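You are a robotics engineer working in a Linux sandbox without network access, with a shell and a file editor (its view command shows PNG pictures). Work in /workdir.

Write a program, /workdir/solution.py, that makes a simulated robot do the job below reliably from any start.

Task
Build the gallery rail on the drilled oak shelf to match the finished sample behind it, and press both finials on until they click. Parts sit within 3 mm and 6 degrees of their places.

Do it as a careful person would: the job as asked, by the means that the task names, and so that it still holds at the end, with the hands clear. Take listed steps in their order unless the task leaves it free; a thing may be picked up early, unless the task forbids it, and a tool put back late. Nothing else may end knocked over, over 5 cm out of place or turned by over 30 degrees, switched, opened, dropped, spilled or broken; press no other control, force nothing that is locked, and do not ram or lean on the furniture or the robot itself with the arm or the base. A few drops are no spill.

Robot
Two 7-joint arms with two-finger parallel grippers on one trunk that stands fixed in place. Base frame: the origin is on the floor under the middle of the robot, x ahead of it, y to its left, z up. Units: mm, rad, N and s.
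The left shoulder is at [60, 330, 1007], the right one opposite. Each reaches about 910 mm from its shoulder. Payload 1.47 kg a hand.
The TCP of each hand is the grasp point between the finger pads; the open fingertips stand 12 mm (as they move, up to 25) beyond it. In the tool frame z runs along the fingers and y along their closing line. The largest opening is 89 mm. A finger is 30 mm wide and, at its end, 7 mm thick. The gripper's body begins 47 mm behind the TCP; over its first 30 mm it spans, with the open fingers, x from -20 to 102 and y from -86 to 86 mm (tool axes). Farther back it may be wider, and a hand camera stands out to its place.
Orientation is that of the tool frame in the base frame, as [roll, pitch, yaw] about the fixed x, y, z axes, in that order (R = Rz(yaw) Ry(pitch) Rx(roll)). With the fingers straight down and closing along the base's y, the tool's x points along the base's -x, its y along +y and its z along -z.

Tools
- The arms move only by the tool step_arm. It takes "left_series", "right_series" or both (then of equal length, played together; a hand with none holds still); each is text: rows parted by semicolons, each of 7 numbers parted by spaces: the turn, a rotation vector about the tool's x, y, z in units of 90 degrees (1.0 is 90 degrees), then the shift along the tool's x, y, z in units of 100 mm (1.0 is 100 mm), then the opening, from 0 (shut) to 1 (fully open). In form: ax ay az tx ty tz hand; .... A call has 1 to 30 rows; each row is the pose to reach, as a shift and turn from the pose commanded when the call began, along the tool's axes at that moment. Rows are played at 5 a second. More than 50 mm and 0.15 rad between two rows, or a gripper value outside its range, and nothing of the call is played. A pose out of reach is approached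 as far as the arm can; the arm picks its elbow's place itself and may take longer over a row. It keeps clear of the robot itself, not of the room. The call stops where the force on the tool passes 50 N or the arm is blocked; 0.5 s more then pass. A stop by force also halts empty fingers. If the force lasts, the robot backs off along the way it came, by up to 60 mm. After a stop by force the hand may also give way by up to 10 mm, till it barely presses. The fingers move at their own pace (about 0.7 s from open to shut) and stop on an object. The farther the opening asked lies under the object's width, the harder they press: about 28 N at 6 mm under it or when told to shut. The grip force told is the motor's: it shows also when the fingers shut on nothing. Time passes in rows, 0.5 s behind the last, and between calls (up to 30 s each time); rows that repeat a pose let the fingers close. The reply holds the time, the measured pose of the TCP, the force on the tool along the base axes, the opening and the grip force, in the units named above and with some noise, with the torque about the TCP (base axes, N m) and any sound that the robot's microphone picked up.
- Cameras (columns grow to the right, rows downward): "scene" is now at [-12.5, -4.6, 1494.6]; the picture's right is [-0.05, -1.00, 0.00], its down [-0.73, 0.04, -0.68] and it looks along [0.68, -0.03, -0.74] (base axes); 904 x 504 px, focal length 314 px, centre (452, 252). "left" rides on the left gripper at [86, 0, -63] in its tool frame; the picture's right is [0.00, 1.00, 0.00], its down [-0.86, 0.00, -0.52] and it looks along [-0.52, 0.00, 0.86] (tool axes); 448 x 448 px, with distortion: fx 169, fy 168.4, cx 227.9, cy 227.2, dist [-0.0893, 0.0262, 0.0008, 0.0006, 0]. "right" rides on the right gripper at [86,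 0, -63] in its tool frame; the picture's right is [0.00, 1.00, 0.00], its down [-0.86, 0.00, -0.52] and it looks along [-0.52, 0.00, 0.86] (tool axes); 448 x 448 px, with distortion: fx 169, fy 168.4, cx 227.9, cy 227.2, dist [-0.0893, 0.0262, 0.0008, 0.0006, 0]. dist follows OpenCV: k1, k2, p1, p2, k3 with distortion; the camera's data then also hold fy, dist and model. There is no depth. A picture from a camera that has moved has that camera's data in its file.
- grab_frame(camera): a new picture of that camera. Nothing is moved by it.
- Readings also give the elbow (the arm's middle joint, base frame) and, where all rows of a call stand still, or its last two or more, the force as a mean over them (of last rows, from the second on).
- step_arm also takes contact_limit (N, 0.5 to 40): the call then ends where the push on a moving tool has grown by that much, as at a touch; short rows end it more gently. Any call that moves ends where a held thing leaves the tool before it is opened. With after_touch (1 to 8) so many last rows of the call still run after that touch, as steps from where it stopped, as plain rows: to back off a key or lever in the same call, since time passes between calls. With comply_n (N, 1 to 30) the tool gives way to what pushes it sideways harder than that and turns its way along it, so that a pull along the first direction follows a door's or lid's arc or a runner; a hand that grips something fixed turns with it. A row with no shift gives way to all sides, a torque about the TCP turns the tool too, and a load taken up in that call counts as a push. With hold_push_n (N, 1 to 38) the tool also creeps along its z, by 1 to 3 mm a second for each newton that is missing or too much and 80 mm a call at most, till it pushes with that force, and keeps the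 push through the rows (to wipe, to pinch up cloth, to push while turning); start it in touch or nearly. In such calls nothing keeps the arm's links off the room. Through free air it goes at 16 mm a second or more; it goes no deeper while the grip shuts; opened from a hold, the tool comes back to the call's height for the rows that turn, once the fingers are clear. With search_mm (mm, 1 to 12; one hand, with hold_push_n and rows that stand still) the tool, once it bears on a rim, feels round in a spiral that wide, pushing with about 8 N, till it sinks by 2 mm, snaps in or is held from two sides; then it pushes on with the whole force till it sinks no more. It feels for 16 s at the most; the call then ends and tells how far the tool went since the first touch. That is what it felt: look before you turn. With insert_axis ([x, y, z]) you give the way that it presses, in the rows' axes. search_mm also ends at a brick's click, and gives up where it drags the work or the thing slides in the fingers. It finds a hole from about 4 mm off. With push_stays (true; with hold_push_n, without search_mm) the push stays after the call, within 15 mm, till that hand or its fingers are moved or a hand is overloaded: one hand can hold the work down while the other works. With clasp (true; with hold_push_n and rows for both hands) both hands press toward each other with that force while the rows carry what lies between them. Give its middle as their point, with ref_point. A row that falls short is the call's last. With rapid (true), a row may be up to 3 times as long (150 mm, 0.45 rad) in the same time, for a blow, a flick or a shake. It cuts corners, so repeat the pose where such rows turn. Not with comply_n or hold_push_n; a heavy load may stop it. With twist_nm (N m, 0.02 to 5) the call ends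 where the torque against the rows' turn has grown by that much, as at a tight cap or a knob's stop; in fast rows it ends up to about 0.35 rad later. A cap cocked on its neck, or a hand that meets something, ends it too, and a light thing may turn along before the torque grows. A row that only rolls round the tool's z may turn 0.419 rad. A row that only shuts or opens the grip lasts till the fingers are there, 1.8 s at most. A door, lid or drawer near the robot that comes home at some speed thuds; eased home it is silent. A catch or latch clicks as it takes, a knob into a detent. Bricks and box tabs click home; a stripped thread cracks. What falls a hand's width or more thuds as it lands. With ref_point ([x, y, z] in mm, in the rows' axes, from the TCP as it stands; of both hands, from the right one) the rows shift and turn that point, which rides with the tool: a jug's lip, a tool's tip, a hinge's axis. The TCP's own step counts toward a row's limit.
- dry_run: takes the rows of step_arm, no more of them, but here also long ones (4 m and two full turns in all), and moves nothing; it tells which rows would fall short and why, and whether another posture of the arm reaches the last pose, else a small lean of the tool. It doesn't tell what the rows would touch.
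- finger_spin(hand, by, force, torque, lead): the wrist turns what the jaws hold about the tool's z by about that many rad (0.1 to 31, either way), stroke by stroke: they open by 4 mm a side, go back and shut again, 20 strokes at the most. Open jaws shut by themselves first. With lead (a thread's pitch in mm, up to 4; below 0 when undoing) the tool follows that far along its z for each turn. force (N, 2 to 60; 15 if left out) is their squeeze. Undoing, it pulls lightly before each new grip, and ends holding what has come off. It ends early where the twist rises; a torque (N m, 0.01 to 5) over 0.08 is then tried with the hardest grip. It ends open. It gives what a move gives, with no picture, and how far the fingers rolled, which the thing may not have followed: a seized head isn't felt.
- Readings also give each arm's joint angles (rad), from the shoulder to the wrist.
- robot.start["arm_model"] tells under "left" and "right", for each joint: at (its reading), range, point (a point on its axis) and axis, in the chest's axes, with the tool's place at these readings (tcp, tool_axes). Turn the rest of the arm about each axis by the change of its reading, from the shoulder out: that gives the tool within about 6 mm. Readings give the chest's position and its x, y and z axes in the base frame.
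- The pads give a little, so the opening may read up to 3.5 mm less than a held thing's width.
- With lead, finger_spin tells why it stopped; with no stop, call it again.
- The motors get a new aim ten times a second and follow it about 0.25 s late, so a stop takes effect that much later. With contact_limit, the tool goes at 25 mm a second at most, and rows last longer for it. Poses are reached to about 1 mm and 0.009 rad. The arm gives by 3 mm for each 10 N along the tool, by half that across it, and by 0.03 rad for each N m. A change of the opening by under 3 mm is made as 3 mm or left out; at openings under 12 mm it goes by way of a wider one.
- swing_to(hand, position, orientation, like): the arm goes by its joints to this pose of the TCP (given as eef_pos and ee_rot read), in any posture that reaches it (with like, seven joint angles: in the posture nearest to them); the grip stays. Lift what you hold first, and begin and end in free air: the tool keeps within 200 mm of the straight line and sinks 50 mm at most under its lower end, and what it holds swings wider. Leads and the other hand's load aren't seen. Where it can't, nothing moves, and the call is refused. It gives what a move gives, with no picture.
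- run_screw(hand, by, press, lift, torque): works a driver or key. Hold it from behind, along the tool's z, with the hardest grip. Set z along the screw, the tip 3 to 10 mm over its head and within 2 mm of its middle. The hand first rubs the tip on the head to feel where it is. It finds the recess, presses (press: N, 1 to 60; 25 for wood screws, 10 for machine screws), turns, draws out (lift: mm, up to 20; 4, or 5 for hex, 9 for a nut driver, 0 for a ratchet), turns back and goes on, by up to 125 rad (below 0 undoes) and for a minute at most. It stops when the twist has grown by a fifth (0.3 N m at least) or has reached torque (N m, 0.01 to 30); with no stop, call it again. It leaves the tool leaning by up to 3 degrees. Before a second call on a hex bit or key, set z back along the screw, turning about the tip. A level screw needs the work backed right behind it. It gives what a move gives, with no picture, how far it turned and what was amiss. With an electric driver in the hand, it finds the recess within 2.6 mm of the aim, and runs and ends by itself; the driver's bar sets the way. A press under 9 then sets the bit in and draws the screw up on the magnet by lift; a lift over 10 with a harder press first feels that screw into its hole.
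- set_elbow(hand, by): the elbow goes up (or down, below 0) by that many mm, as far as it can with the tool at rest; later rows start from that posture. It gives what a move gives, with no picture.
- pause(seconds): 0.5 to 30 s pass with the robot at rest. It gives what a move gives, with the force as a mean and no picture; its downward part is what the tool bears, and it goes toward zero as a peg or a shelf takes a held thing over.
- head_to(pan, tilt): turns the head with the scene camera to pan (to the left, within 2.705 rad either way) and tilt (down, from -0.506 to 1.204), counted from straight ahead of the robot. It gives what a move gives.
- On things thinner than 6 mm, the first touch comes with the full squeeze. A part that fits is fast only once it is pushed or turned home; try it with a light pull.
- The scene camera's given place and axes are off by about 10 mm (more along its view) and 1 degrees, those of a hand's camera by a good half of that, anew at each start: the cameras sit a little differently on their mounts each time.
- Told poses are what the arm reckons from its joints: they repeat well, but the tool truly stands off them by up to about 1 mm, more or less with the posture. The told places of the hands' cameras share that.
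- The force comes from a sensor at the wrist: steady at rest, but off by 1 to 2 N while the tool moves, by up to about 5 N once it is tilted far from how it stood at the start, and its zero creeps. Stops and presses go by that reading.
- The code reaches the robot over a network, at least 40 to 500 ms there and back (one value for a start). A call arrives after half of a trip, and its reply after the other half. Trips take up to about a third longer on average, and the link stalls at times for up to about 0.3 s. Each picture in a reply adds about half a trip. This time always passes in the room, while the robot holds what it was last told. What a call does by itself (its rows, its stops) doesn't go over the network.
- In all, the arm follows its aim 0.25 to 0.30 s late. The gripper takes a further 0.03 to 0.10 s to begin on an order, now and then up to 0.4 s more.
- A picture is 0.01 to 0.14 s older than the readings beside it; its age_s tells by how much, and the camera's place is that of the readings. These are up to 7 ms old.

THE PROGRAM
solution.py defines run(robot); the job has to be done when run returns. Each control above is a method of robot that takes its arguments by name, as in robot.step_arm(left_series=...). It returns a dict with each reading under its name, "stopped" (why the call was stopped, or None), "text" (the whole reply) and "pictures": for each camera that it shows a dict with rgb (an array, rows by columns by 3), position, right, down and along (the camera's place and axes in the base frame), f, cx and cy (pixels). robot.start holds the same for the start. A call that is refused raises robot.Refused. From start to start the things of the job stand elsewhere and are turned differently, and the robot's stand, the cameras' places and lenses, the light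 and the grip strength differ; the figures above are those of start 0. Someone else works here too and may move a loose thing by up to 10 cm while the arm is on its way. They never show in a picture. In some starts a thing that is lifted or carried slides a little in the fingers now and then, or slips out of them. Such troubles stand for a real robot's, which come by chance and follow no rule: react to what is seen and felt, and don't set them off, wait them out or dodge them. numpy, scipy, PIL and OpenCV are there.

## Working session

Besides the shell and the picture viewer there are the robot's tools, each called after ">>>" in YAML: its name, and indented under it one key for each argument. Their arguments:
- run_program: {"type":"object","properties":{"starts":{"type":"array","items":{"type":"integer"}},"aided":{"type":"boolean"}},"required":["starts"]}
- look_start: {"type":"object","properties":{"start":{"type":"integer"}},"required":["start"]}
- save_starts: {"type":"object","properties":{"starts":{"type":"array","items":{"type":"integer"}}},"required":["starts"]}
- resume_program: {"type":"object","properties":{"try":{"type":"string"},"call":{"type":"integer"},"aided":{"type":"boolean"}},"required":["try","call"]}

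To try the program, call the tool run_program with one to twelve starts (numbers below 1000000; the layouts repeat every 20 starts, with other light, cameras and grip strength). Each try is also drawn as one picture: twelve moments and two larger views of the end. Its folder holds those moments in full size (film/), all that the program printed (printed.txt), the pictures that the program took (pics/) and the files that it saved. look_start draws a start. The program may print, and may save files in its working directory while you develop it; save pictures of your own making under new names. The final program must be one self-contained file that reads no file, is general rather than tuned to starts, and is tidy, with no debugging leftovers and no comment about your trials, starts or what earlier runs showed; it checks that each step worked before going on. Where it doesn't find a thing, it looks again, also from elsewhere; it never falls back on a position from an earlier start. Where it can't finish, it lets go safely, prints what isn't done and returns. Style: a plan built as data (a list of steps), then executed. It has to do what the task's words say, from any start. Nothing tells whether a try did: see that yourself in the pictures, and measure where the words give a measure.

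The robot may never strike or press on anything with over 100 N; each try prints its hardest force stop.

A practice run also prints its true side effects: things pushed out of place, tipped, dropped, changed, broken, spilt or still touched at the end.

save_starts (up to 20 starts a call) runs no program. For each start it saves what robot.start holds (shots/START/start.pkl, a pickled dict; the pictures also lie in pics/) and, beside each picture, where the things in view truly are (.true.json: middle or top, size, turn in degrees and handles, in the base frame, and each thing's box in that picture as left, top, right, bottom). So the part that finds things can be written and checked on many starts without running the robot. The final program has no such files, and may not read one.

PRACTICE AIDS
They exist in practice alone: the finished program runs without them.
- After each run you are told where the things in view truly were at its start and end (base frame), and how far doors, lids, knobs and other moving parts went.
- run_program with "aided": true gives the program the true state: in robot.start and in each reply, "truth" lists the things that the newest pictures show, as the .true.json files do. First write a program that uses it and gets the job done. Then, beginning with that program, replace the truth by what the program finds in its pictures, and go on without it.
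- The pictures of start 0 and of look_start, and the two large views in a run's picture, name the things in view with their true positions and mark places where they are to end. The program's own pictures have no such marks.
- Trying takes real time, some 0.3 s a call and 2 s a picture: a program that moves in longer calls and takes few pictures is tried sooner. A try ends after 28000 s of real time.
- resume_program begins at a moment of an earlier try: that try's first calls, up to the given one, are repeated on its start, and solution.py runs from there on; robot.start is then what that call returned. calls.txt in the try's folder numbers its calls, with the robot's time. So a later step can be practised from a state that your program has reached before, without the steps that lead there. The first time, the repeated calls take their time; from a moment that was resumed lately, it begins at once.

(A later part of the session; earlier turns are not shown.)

View /workdir/dev/v.png

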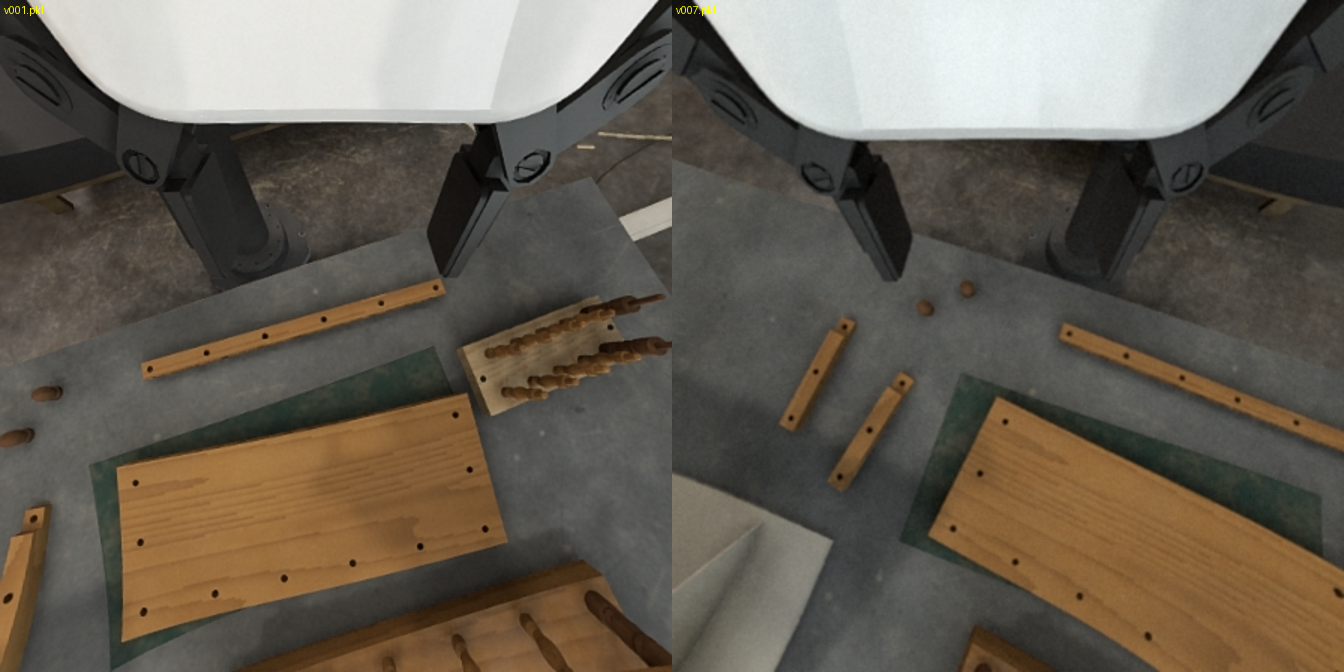

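```bash
cd /workdir; wc -l dev/src/*
```

```text
   76 dev/src/10_base.py
  207 dev/src/20_parts.py
  224 dev/src/30_arm.py
  180 dev/src/40_vision.py
  149 dev/src/45_search.py
  110 dev/src/50_grips.py
  274 dev/src/60_bench.py
  147 dev/src/70_plan.py
  304 dev/src/80_work.py
  209 dev/src/90_run.py
 1880 total
```

```bash
cd /workdir; cat dev/src/10_* dev/src/20_* dev/src/30_*
```

```text
"""Builds the gallery rail on the drilled shelf and presses both finials home.

Lengths are in mm, angles in degrees and forces in N. A pose is a 4 x 4 matrix.
"""
import itertools
from collections import namedtuple
from contextlib import suppress

import cv2
import numpy as np
from scipy import ndimage
from scipy.optimize import least_squares
from scipy.spatial.transform import Rotation

inv, norm = np.linalg.inv, np.linalg.norm


class Trouble(Exception):
    """A step did not work out."""


# ---------------------------------------------------------------- poses

def frame(position=(0, 0, 0), yaw=0.0, lean=0.0, roll=0.0):
    pose = np.eye(4)
    pose[:3, :3] = Rotation.from_euler("ZXY", [yaw, roll, -lean], degrees=True).as_matrix()
    pose[:3, 3] = position
    return pose


def tool(position=(0, 0, 0), yaw=0.0, lean=0.0, roll=0.0):
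    """Fingers down, camera on the side of yaw; lean tips the fingers that way."""
    return frame(position, yaw, lean, roll) @ np.diag([1.0, -1.0, -1.0, 1.0])


def tool_angles(pose):
    yaw, roll, pitch = Rotation.from_matrix(pose[:3, :3] * [1, -1, -1]).as_euler("ZXY", degrees=True)
    return np.array([yaw, -pitch, roll])


def nudge(step):
    """The pose of a shift and a rotation vector."""
    pose = frame(step[:3])
    pose[:3, :3] = Rotation.from_rotvec(step[3:], degrees=True).as_matrix()
    return pose


def steps_of(pose):
    return np.r_[pose[:3, 3], Rotation.from_matrix(pose[:3, :3]).as_rotvec(degrees=True)]


def raised(pose, height):
    return frame((0, 0, height)) @ pose


def place(pose, points):
    """Points carried by one pose or by a stack of poses."""
    return points @ np.swapaxes(pose[..., :3, :3], -1, -2) + pose[..., None, :3, 3]


def heading(vector):
    return np.degrees(np.arctan2(vector[1], vector[0]))


def wrap(angle):
    return (angle + 180) % 360 - 180


def unit(vectors):
    return vectors / (norm(vectors, axis=-1, keepdims=True) + 1e-9)


def dot(a, b):
    return np.sum(a * b, axis=-1, keepdims=True)


# ---------------------------------------------------------------- the parts

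RING = np.stack([np.cos(np.arange(24) * np.pi / 12), np.sin(np.arange(24) * np.pi / 12)], axis=1)
UP = np.array([0.0, 0.0, 1.0])


def corners(box):
    return np.array(list(itertools.product(*np.transpose(box))), float)


def lattice(box, spacing):
    lines = [np.linspace(low, high, int((high - low) / spacing) + 2) for low, high in np.transpose(box)]
    return np.array(list(itertools.product(*lines)))


def along_loop(loop, spacing):
    """Evenly spaced points along a closed line, and its direction at each."""
    sides = np.roll(loop, -1, axis=0) - loop
    ends = np.cumsum(norm(sides, axis=1))
    stations = np.arange(spacing / 2, ends[-1], spacing)
    side = np.searchsorted(ends, stations)
    tangents = unit(sides[side])
    return loop[side] + sides[side] - (ends[side] - stations)[:, None] * tangents, tangents


def crosses(eye, points, boxes, margin=0.0, reach=np.inf):
    """Which lines of sight from the eye through the points meet a box; reach 1 ends them at the points."""
    grown = boxes + [[-margin], [margin]]
    times = (grown[:, :, None] - eye) / (points - eye + 1e-9)
    enter, leave = times.min(axis=1).max(axis=-1), times.max(axis=1).min(axis=-1)
    return ((enter < leave) & (leave > 0) & (enter < reach)).any(axis=0)


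def box_distance(points, boxes):
    """How far points lie outside the nearest of some boxes."""
    nearest = np.inf
    for low, high in boxes:
        nearest = np.minimum(nearest, np.maximum(low - points, points - high).max(axis=-1))
    return nearest


class Turned:
    """A part from the lathe, as convex pieces of (height, radius); height 0 is the face that it stands on.

    Its beds are the ways it can rest on a flat top, as poses over the origin with its length along x.
    """
    round = True

    def __init__(self, name, width, pieces, dark=False):
        self.name, self.width, self.dark = name, width, dark
        self.pieces = [np.array([(*(r * spoke), h) for h, r in piece for spoke in RING]) for piece in pieces]
        self.boxes = np.array([[piece.min(axis=0), piece.max(axis=0)] for piece in self.pieces])
        self.corners = np.vstack([piece[::6] for piece in self.pieces])
        self.foot, self.top = self.corners[:, 2].min(), self.corners[:, 2].max()
        self.radius = self.corners[:, 0].max()
        self.skin = np.vstack([piece[::3] for piece in self.pieces]
                              + [lattice([(0, 0, self.foot), (0, 0, self.top)], 5)])
        lying = frame((0, 0, self.radius), 0, -90) @ frame((0, 0, -(self.foot + self.top) / 2))
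        self.beds = [lying] if self.foot < 0 else [frame(), lying]

    def outline(self, eye, up):
        """Points of the outline seen from the eye, the outline's direction there, and which are hole rims."""
        ahead = unit([0, 0, self.top / 2] - eye)
        right = unit(np.cross(ahead, [0.3, 0.5, 0.1]))
        axes = np.stack([right, np.cross(right, ahead)], axis=1)

        def flat(points):
            return np.float32(100 * (points - eye) @ axes / dot(points - eye, ahead))

        loops = [piece[cv2.convexHull(flat(piece), returnPoints=False)[:, 0]] for piece in self.pieces]
        points, tangents = [], []
        for loop in loops:
            own, directions = along_loop(loop, 1.2)
            others = [flat(other) for other in loops if other is not loop]
            beside = flat(own + 0.5 * unit(np.cross(directions, eye - own)))
            free = [all(cv2.pointPolygonTest(other, tuple(spot.tolist()), False) < 0 for other in others)
                    for spot in beside]
            points.append(own[free])
            tangents.append(directions[free])
        points = np.vstack(points)
        return points, np.vstack(tangents), np.zeros(len(points), bool)


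class Plank:
    """A flat part, as boxes with holes through them; its beds are flat, on either side and upside down."""
    round = dark = False

    def __init__(self, name, boxes, holes, bore=3.3):
        self.name, self.boxes, self.holes = name, np.array(boxes, float), np.array(holes, float)
        self.corners = np.vstack([corners(box) for box in self.boxes])
        self.foot, self.top = self.corners[:, 2].min(), self.corners[:, 2].max()
        self.width = np.ptp(self.corners[:, 1])
        centred = frame((0, 0, -(self.foot + self.top) / 2))
        turned = [frame(roll=roll) @ centred for roll in (0, 90, -90, 180)]
        self.beds = [raised(pose, -place(pose, self.corners)[:, 2].min()) for pose in turned]
        self.faces = [self.upper_edges(bed, bore) for bed in self.beds]
        self.skin = np.vstack([points[~in_hole] for points, _, in_hole in self.faces[::3]])

    def upper_edges(self, bed, bore):
        boxes = np.sort(place(bed, self.boxes), axis=1)
        rims = [along_loop(corners(box)[[1, 5, 7, 3]], 4.0) for box in boxes]
        count = sum(len(points) for points, _ in rims)
        for x, y, _ in place(bed, self.holes) if abs(bed[2, 2]) > 0.5 else ():
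            top = max(high[2] for low, high in boxes if low[0] < x < high[0])
            rims.append(along_loop((x, y, top) + np.c_[bore * RING[::-1], np.zeros(24)], 1.0))
        points, tangents = (np.vstack(part) for part in zip(*rims))
        return place(inv(bed), points), tangents @ bed[:3, :3], np.arange(len(points)) >= count

    def outline(self, eye, up):
        """As for a turned part, but only the upper edges, which stay sharp in any light."""
        index = np.argmax([bed[2, :3] @ up for bed in self.beds])
        points, tangents, in_hole = self.faces[index]
        beside = points + 0.6 * np.cross(tangents, self.beds[index][2, :3])
        keep = ~np.where(in_hole, crosses(eye, points, self.boxes, -0.2, 1.0), crosses(eye, beside, self.boxes))
        return points[keep], tangents[keep], in_hole[keep]


PEG_BODY, RAIL_HEIGHT, SHELF_HEIGHT, RACK_HEIGHT, PITCH = 46.0, 14.0, 21.0, 18.0, 72.0
TENON = [(-10, 2.3), (-9, 3.1), (0, 3.1)]
SPINDLE_HALF = [TENON, [(0, 6.5), (7, 6.5)], [(7, 5.5), (10, 5.5), (11, 4.6)]]
SPINDLE = Turned("spindle", 13.0, SPINDLE_HALF + [[(PEG_BODY - h, r) for h, r in piece] for piece in SPINDLE_HALF]
                 + [[(11, 4.6), (15, 5.8), (20, 7.25), (23, 7.5), (26, 7.25), (31, 5.8), (35, 4.6)]])
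POST = Turned("post", 20.0, [TENON, [(0, 10), (23, 10), (PEG_BODY, 10)],
                             [(PEG_BODY, 3.1), (58, 3.1), (69, 3.1), (70, 2.3)]], dark=True)
FINIAL = Turned("finial", 19.0, [[(0, 9), (3.5, 9), (5.5, 7.5)],
                                 [(5, 7.2), (9, 8.9), (13, 9.3), (17, 8.5), (21, 5.9), (23.5, 2.3)]], dark=True)
SHORT_RAIL = Plank("short rail", [[(-72, -10, 0), (-51.6, 10, 7)], [(-51.6, -10, 0), (72, 10, 14)]],
                   [(x, 0, 0) for x in (-62, 0, 60)], 3.6)
LONG_RAIL = Plank("long rail", [[(-190, -10, 7), (-169.6, 10, 14)], [(-169.6, -10, 0), (169.6, 10, 14)],
                                [(169.6, -10, 7), (190, 10, 14)]],
                  [(x, 0, 0) for x in (-180, -108, -36, 36, 108, 180)], 3.6)
SHELF = Plank("shelf", [[(-80, -200, -19), (80, 200, 0)]],
              [(-62, y, 0) for y in (-180, -108, -36, 36, 108, 180)]
              + [(x, y, 0) for x in (0, 60) for y in (-180, 180)])
RACK_HOLES = [(x, y, 0) for x in (-24, 24) for y in (-72, -36, 0, 36, 72)]
RACK = Plank("rack", [[(-42, -100, -RACK_HEIGHT), (42, 100, 0)]], RACK_HOLES + [(0, -92, 0), (0, 92, 0)])
PARTS = {LONG_RAIL: 1, SHORT_RAIL: 2, POST: 2, SPINDLE: 8, FINIAL: 2}
PEGS = (POST, SPINDLE)


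class Thing:
    """A part and where it is: local is its pose on the thing or in the hand that carries it, if any.

    A rough thing was not measured well enough for anything but to be laid on the bare table.
    """

    def __init__(self, kind, local, carrier=None, rough=False):
        self.kind, self.local, self.carrier, self.rough = kind, local, carrier, rough

    @property
    def pose(self):
        return self.carrier.pose @ self.local if self.carrier else self.local

    def put(self, pose, carrier):
        self.local, self.carrier = inv(carrier.pose) @ pose if carrier else pose, carrier

    @property
    def corners(self):
        return place(self.pose, self.kind.corners)

    @property
    def middle(self):
        return place(self.pose, np.array([[0, 0, (self.kind.foot + self.kind.top) / 2]]))[0]

    @property
    def bed(self):
        return max(self.kind.beds, key=lambda bed: bed[2, :3] @ self.pose[2, :3])

    @property
    def upright(self):
        return self.pose[2, 2] > 0.8

    @property
    def overturned(self):
        return not (self.kind.round or self.upright)

    @property
    def pegged(self):
        return self.kind in PEGS and isinstance(self.carrier, Thing)


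def same_place(thing, other):
    return norm(thing.middle - other.middle) < 12


def distance(thing, other):
    """About how far the surface of a thing lies outside another."""
    return box_distance(place(inv(other.pose) @ thing.pose, thing.kind.skin), other.kind.boxes).min()


def fingertip(gap):
    """How far the fingertips stand beyond the TCP."""
    return np.sqrt(55 ** 2 - (gap / 2 - 9) ** 2) - 29.9


def hand_boxes(gap):
    """The fingers, then the rest of the hand, as boxes in the tool frame."""
    half, tip = gap / 2, fingertip(gap)
    finger = np.array([[(-15, half, tip - 12), (15, half + 7, tip)], [(-15, half, tip - 42), (15, half + 15, tip - 12)],
                       [(-15, half + 2, tip - 55), (15, half + 30, tip - 42)],
                       [(-15, half + 2, -50), (15, np.clip(half + 47, 60, 87), tip - 55)]])
    other = np.sort(finger * [1, -1, 1], axis=1)
    body = [[(-28, -56, -100), (34, 56, -47)], [(-45, -58, -290), (45, 58, -100)],
            [(-61, -22, -130), (-28, 22, -84)], [(74, -17, -106), (117, 17, -68)]]
    return np.vstack([finger, other, body])


# ---------------------------------------------------------------- the arms

FULL_GAP = 88.7
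UPPER_ARM, FOREARM, ELBOW_KINK = 297.7, 351.2, np.radians(12.75)
WRIST_ALONG, WRIST_ACROSS = 247.0, 76.0
AT_EASE = [-0.3, -0.3, 0.0, 2.3, 0.0, 1.1, -0.3]
TILTS = np.arange(-40, 41, 5)
SLIDE = 18.0
DRIFT = 0.27  # a hand that pushes down gives way outward by this share


class Arm:
    """One arm, with the pose that it was last told (aim) and the one that it reports (pose)."""

    def __init__(self, robot, side):
        self.robot, self.side = robot, side
        self.sign = 1 if side == "left" else -1
        self.shoulder = np.add(robot.start["chest position"], robot.start["arm_model"][side]["point"][0])
        self.offset = np.zeros(3)
        self.read(robot.start)
        self.aim, self.gap, self.parked = self.pose, FULL_GAP, False
        self.load, self.held_width, self.slid, self.taken_at = None, 0.0, False, None
        self.zero = self.force
        picture = robot.start["pictures"][side]
        camera = frame(picture["position"])
        axes = np.transpose([picture["right"], picture["down"], picture["along"]])
        camera[:3, :3] = Rotation.from_matrix(axes).as_matrix()
        self.mount = inv(self.pose) @ camera

    def read(self, reply):
        self.reply = reply
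        self.pose = frame(reply[self.side + "_eef_pos"] + self.offset)
        self.pose[:3, :3] = Rotation.from_euler("xyz", reply[self.side + "_ee_rot"]).as_matrix()
        self.opening = reply[self.side + "_opening"]
        self.force = np.array(reply[self.side + "_ft_force"])

    def call(self, control, **arguments):
        try:
            self.read(control(**arguments))
        except self.robot.Refused as refusal:
            raise Trouble(f"the {self.side} arm refused a move: {refusal}") from None

    @property
    def holding(self):
        return self.load is not None and self.opening > 4

    def take(self, thing):
        thing.put(thing.pose, self)
        self.load, self.held_width, self.slid, self.taken_at = thing, self.opening, False, self.pose

    def mind_load(self):
        """Fingers that have shut further have lost their load, or caught it by a thinner end."""
        if not self.holding:
            self.aim = self.pose
            raise Trouble(f"the {self.load.kind.name} slipped out of the fingers")
        if self.opening < self.held_width - 2.5:
            note("SLID", self.held_width, self.opening, self.force)  #D
            self.held_width, self.slid = self.opening, True
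            self.load.put(raised(self.load.pose, -SLIDE), self)

    @property
    def inward(self):
        return unit((self.shoulder - self.pose[:3, 3]) * [1, 1, 0])

    def bearing(self, point):
        return heading(point - self.shoulder)

    def posture(self, poses):
        """Spare reach, bend of the wrist and turn of the last joint at a stack of poses, elbow up."""
        along = poses[..., :3, 2]
        flange = poses[..., :3, 3] - WRIST_ALONG * along - self.shoulder
        outward = across = unit(flange - dot(flange, along) * along)
        for _ in range(3):
            wrist = flange - WRIST_ACROSS * across
            length, line = norm(wrist, axis=-1, keepdims=True), unit(wrist)
            cosine = (length ** 2 + FOREARM ** 2 - UPPER_ARM ** 2) / (2 * length * FOREARM)
            droop = np.arccos(np.clip(cosine, -1, 1)) + ELBOW_KINK
            forearm = np.cos(droop) * line + np.sin(droop) * unit(line * line[..., 2:] - UP)
            sideways = forearm - dot(forearm, along) * along
            across = unit(sideways)
        bend = np.degrees(np.arctan2(norm(sideways, axis=-1), dot(forearm, along)[..., 0]))
        bend = np.where(dot(across, outward)[..., 0] > 0, bend, -bend)
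        turn = np.degrees(np.arctan2(dot(across, poses[..., :3, 1]), dot(across, poses[..., :3, 0])))
        return UPPER_ARM + FOREARM - length[..., 0], bend, turn[..., 0]

    def strain(self, poses):
        """0 where the arm is at ease; 1 and more where it cannot be relied on."""
        spare, bend, turn = self.posture(poses)
        return (np.maximum(0, (25 - spare) / 20) ** 2 + np.maximum(0, (28 - bend) / 14) ** 2
                + np.maximum(0, (abs(turn) - 140) / 28) ** 2)

    def follow(self, poses, gap=None, stride=45.0, rest=0, **options):
        """Moves through the poses in straight lines; tells whether the last one was reached unstopped."""
        self.gap, self.parked = self.gap if gap is None else min(gap, FULL_GAP), False
        rows, last = [], self.aim
        for pose in poses:
            step = steps_of(inv(last) @ pose)
            count = int(np.ceil(max(norm(step[:3]) / stride, norm(step[3:]) / 7.5, 0.1)))
            rows += [last @ nudge(step * (i + 1) / count) for i in range(count)]
            last = pose
        rows += [last] * rest
        for first in range(0, len(rows), 30):
            batch = rows[first:first + 30]
            numbers = [np.r_[step[3:] / 90, step[:3] / 100, self.gap / FULL_GAP]
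                       for step in (steps_of(inv(self.aim) @ row) for row in batch)]
            series = "; ".join(" ".join(f"{value:.5f}" for value in row) for row in numbers)
            self.call(self.robot.step_arm, **{self.side + "_series": series}, **options)
            self.aim, line = batch[-1].copy(), unit(batch[-1][:3, 3] - self.aim[:3, 3])
            if self.load:
                self.mind_load()
            if self.reply["stopped"]:
                self.aim[:3, 3] += line * (line @ (self.pose - self.aim)[:3, 3])
            miss = steps_of(inv(self.aim) @ self.pose)
            push = 0 if self.reply["stopped"] else max(0, norm(self.force) - 2)
            astray = norm(miss[:3]) > 6 + 1.5 * push or norm(miss[3:]) > 2 + 0.3 * push
            if astray:
                self.aim = self.pose
            if astray or self.reply["stopped"]:
                return False
        return True

    def rise(self, height, **options):
        return self.follow([raised(self.aim, height)], **options)

    def grip(self, gap):
        self.follow([self.aim], gap, rest=3)

    def tare(self):
        self.follow([self.aim], rest=2)
        self.zero = self.force

    def touch(self, depth):
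        """Goes down gently by up to depth; tells whether it came to bear on something."""
        bottom = self.pose[2, 3] - depth
        for _ in range(5):
            if (self.force - self.zero)[2] < 1.5:
                if self.rise(bottom - self.aim[2, 3], stride=1, contact_limit=2):
                    return False
                self.rise(-2, rest=2)
            push = self.force - self.zero
            note("   touch", self.pose[2, 3] - bottom - depth, push, self.reply[self.side + "_wrist_torque"])  #D
            if push[2] > 6:
                self.rise(push[2] / 2, rest=2)
            elif push[2] >= 1.5:
                return True
        return False

    def shortfall(self, poses, relief, gap=None):
        """How far each of a stack of poses has to rise for hand and load to clear a chart of heights."""
        boxes = np.vstack([hand_boxes(self.gap), hand_boxes(self.gap if gap is None else gap)[:8]])
        points = [lattice(box, 28) for box in boxes]
        if self.load:
            points.append(place(self.load.local, self.load.kind.skin))
        points = place(poses, np.vstack(points))
        return (look_up(np.broadcast_to(relief, CHART_SHAPE), points) - points[..., 2]).max(axis=-1)

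    def travel(self, goal, relief, gap=None):
        """Goes to a pose with hand and load kept above a height, or a chart of heights, on the way."""
        ends = []
        for pose in (self.aim, goal):
            angles, unwound = tool_angles(pose), self.bearing(pose[:3, 3]) + self.posture(pose)[2]
            ends.append(np.r_[pose[:3, 3], unwound + wrap(angles[0] - unwound), angles[1:]])
        change, stride = ends[1] - ends[0], 24 if self.load else 44
        count = int(np.ceil(max(norm(change[:3]) / stride, norm(change[3:]) / 7.3, 1)))
        way = []
        for i in range(count + 1):
            position, (yaw, lean, roll) = np.split(ends[0] + change * i / count, 2)
            bearing, tilts = self.bearing(position), TILTS * (0 < i < count)
            choices = np.array([frame(position, bearing, tilt) for tilt in tilts]) @ tool(0, yaw - bearing, lean, roll)
            lift = np.maximum(0, self.shortfall(choices, relief, gap))
            choices[:, 2, 3] += lift
            way.append(choices[np.argmin(self.strain(choices) + (tilts / 35) ** 2 + lift / 300)])
        way, rows = np.array(way), np.arange(count + 1)
        way[:, 2, 3] = (way[:, 2, 3] - stride * np.maximum(0, abs(rows - rows[:, None]) - 1)).max(axis=1)
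        if not self.follow([way[0], *way, way[-1], goal], gap, rest=1):
            raise Trouble(f"the {self.side} arm did not get where it was sent")
        self.aim = self.aim @ nudge(0.4 * steps_of(inv(self.aim) @ self.pose))

    def park(self, floor):
        """Draws the hand back to its own side and puts the joints at ease."""
        if self.parked:
            return
        self.rise(max(0, floor + 80 - self.pose[2, 3]))
        position = self.shoulder + [370, 120 * self.sign, -20]
        swing = dict(hand=self.side, position=position.tolist(), orientation=[np.pi, 0, 0], like=AT_EASE)
        try:
            self.call(self.robot.swing_to, **swing)
        except Trouble:
            self.travel(tool(position), floor)
            self.call(self.robot.swing_to, **swing)
        self.aim, self.parked = self.pose, True

    def settle(self, goal, point, within=0.4, yaw_within=1.0):
        """Comes down to a pose, and again until a point of the tool frame is over its place.

        The arm lands on a coarse grid that shifts with each move, so only the axes that are off are moved.
        """
        self.follow([goal])
        for _ in range(10):
            miss = (place(self.pose, point[None]) - place(goal, point[None]))[0] * [1, 1, 0]
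            turn = steps_of(self.pose @ inv(goal))[5]
            off, askew = abs(miss) > within, abs(turn) > yaw_within
            if not (off.any() or askew):
                return
            again = self.aim.copy()
            again[:3, :3] = frame(yaw=-0.7 * turn * askew)[:3, :3] @ again[:3, :3]
            again[:3, 3] -= 0.7 * miss * off
            away = again.copy()
            away[:3, :3] = frame(yaw=1.3 * np.sign(turn) * askew)[:3, :3] @ away[:3, :3]
            away[:3, 3] += 2.6 * np.sign(miss) * off + [0, 0, 2]
            self.follow([away, again])

    def eye(self, position, yaw, lean):
        """The pose that puts the camera at a place, drawn in toward the shoulder as far as need be."""
        pose = tool(position, yaw, lean)
        pose[:3, 3] -= pose[:3, :3] @ self.mount[:3, 3]
        while self.posture(pose)[0] < 15:
            pose[:2, 3] -= 5 * unit(pose[:2, 3] - self.shoulder[:2])
        return pose

    def look(self):
        return View(self, self.robot.grab_frame(camera=self.side)["pictures"][self.side])
```

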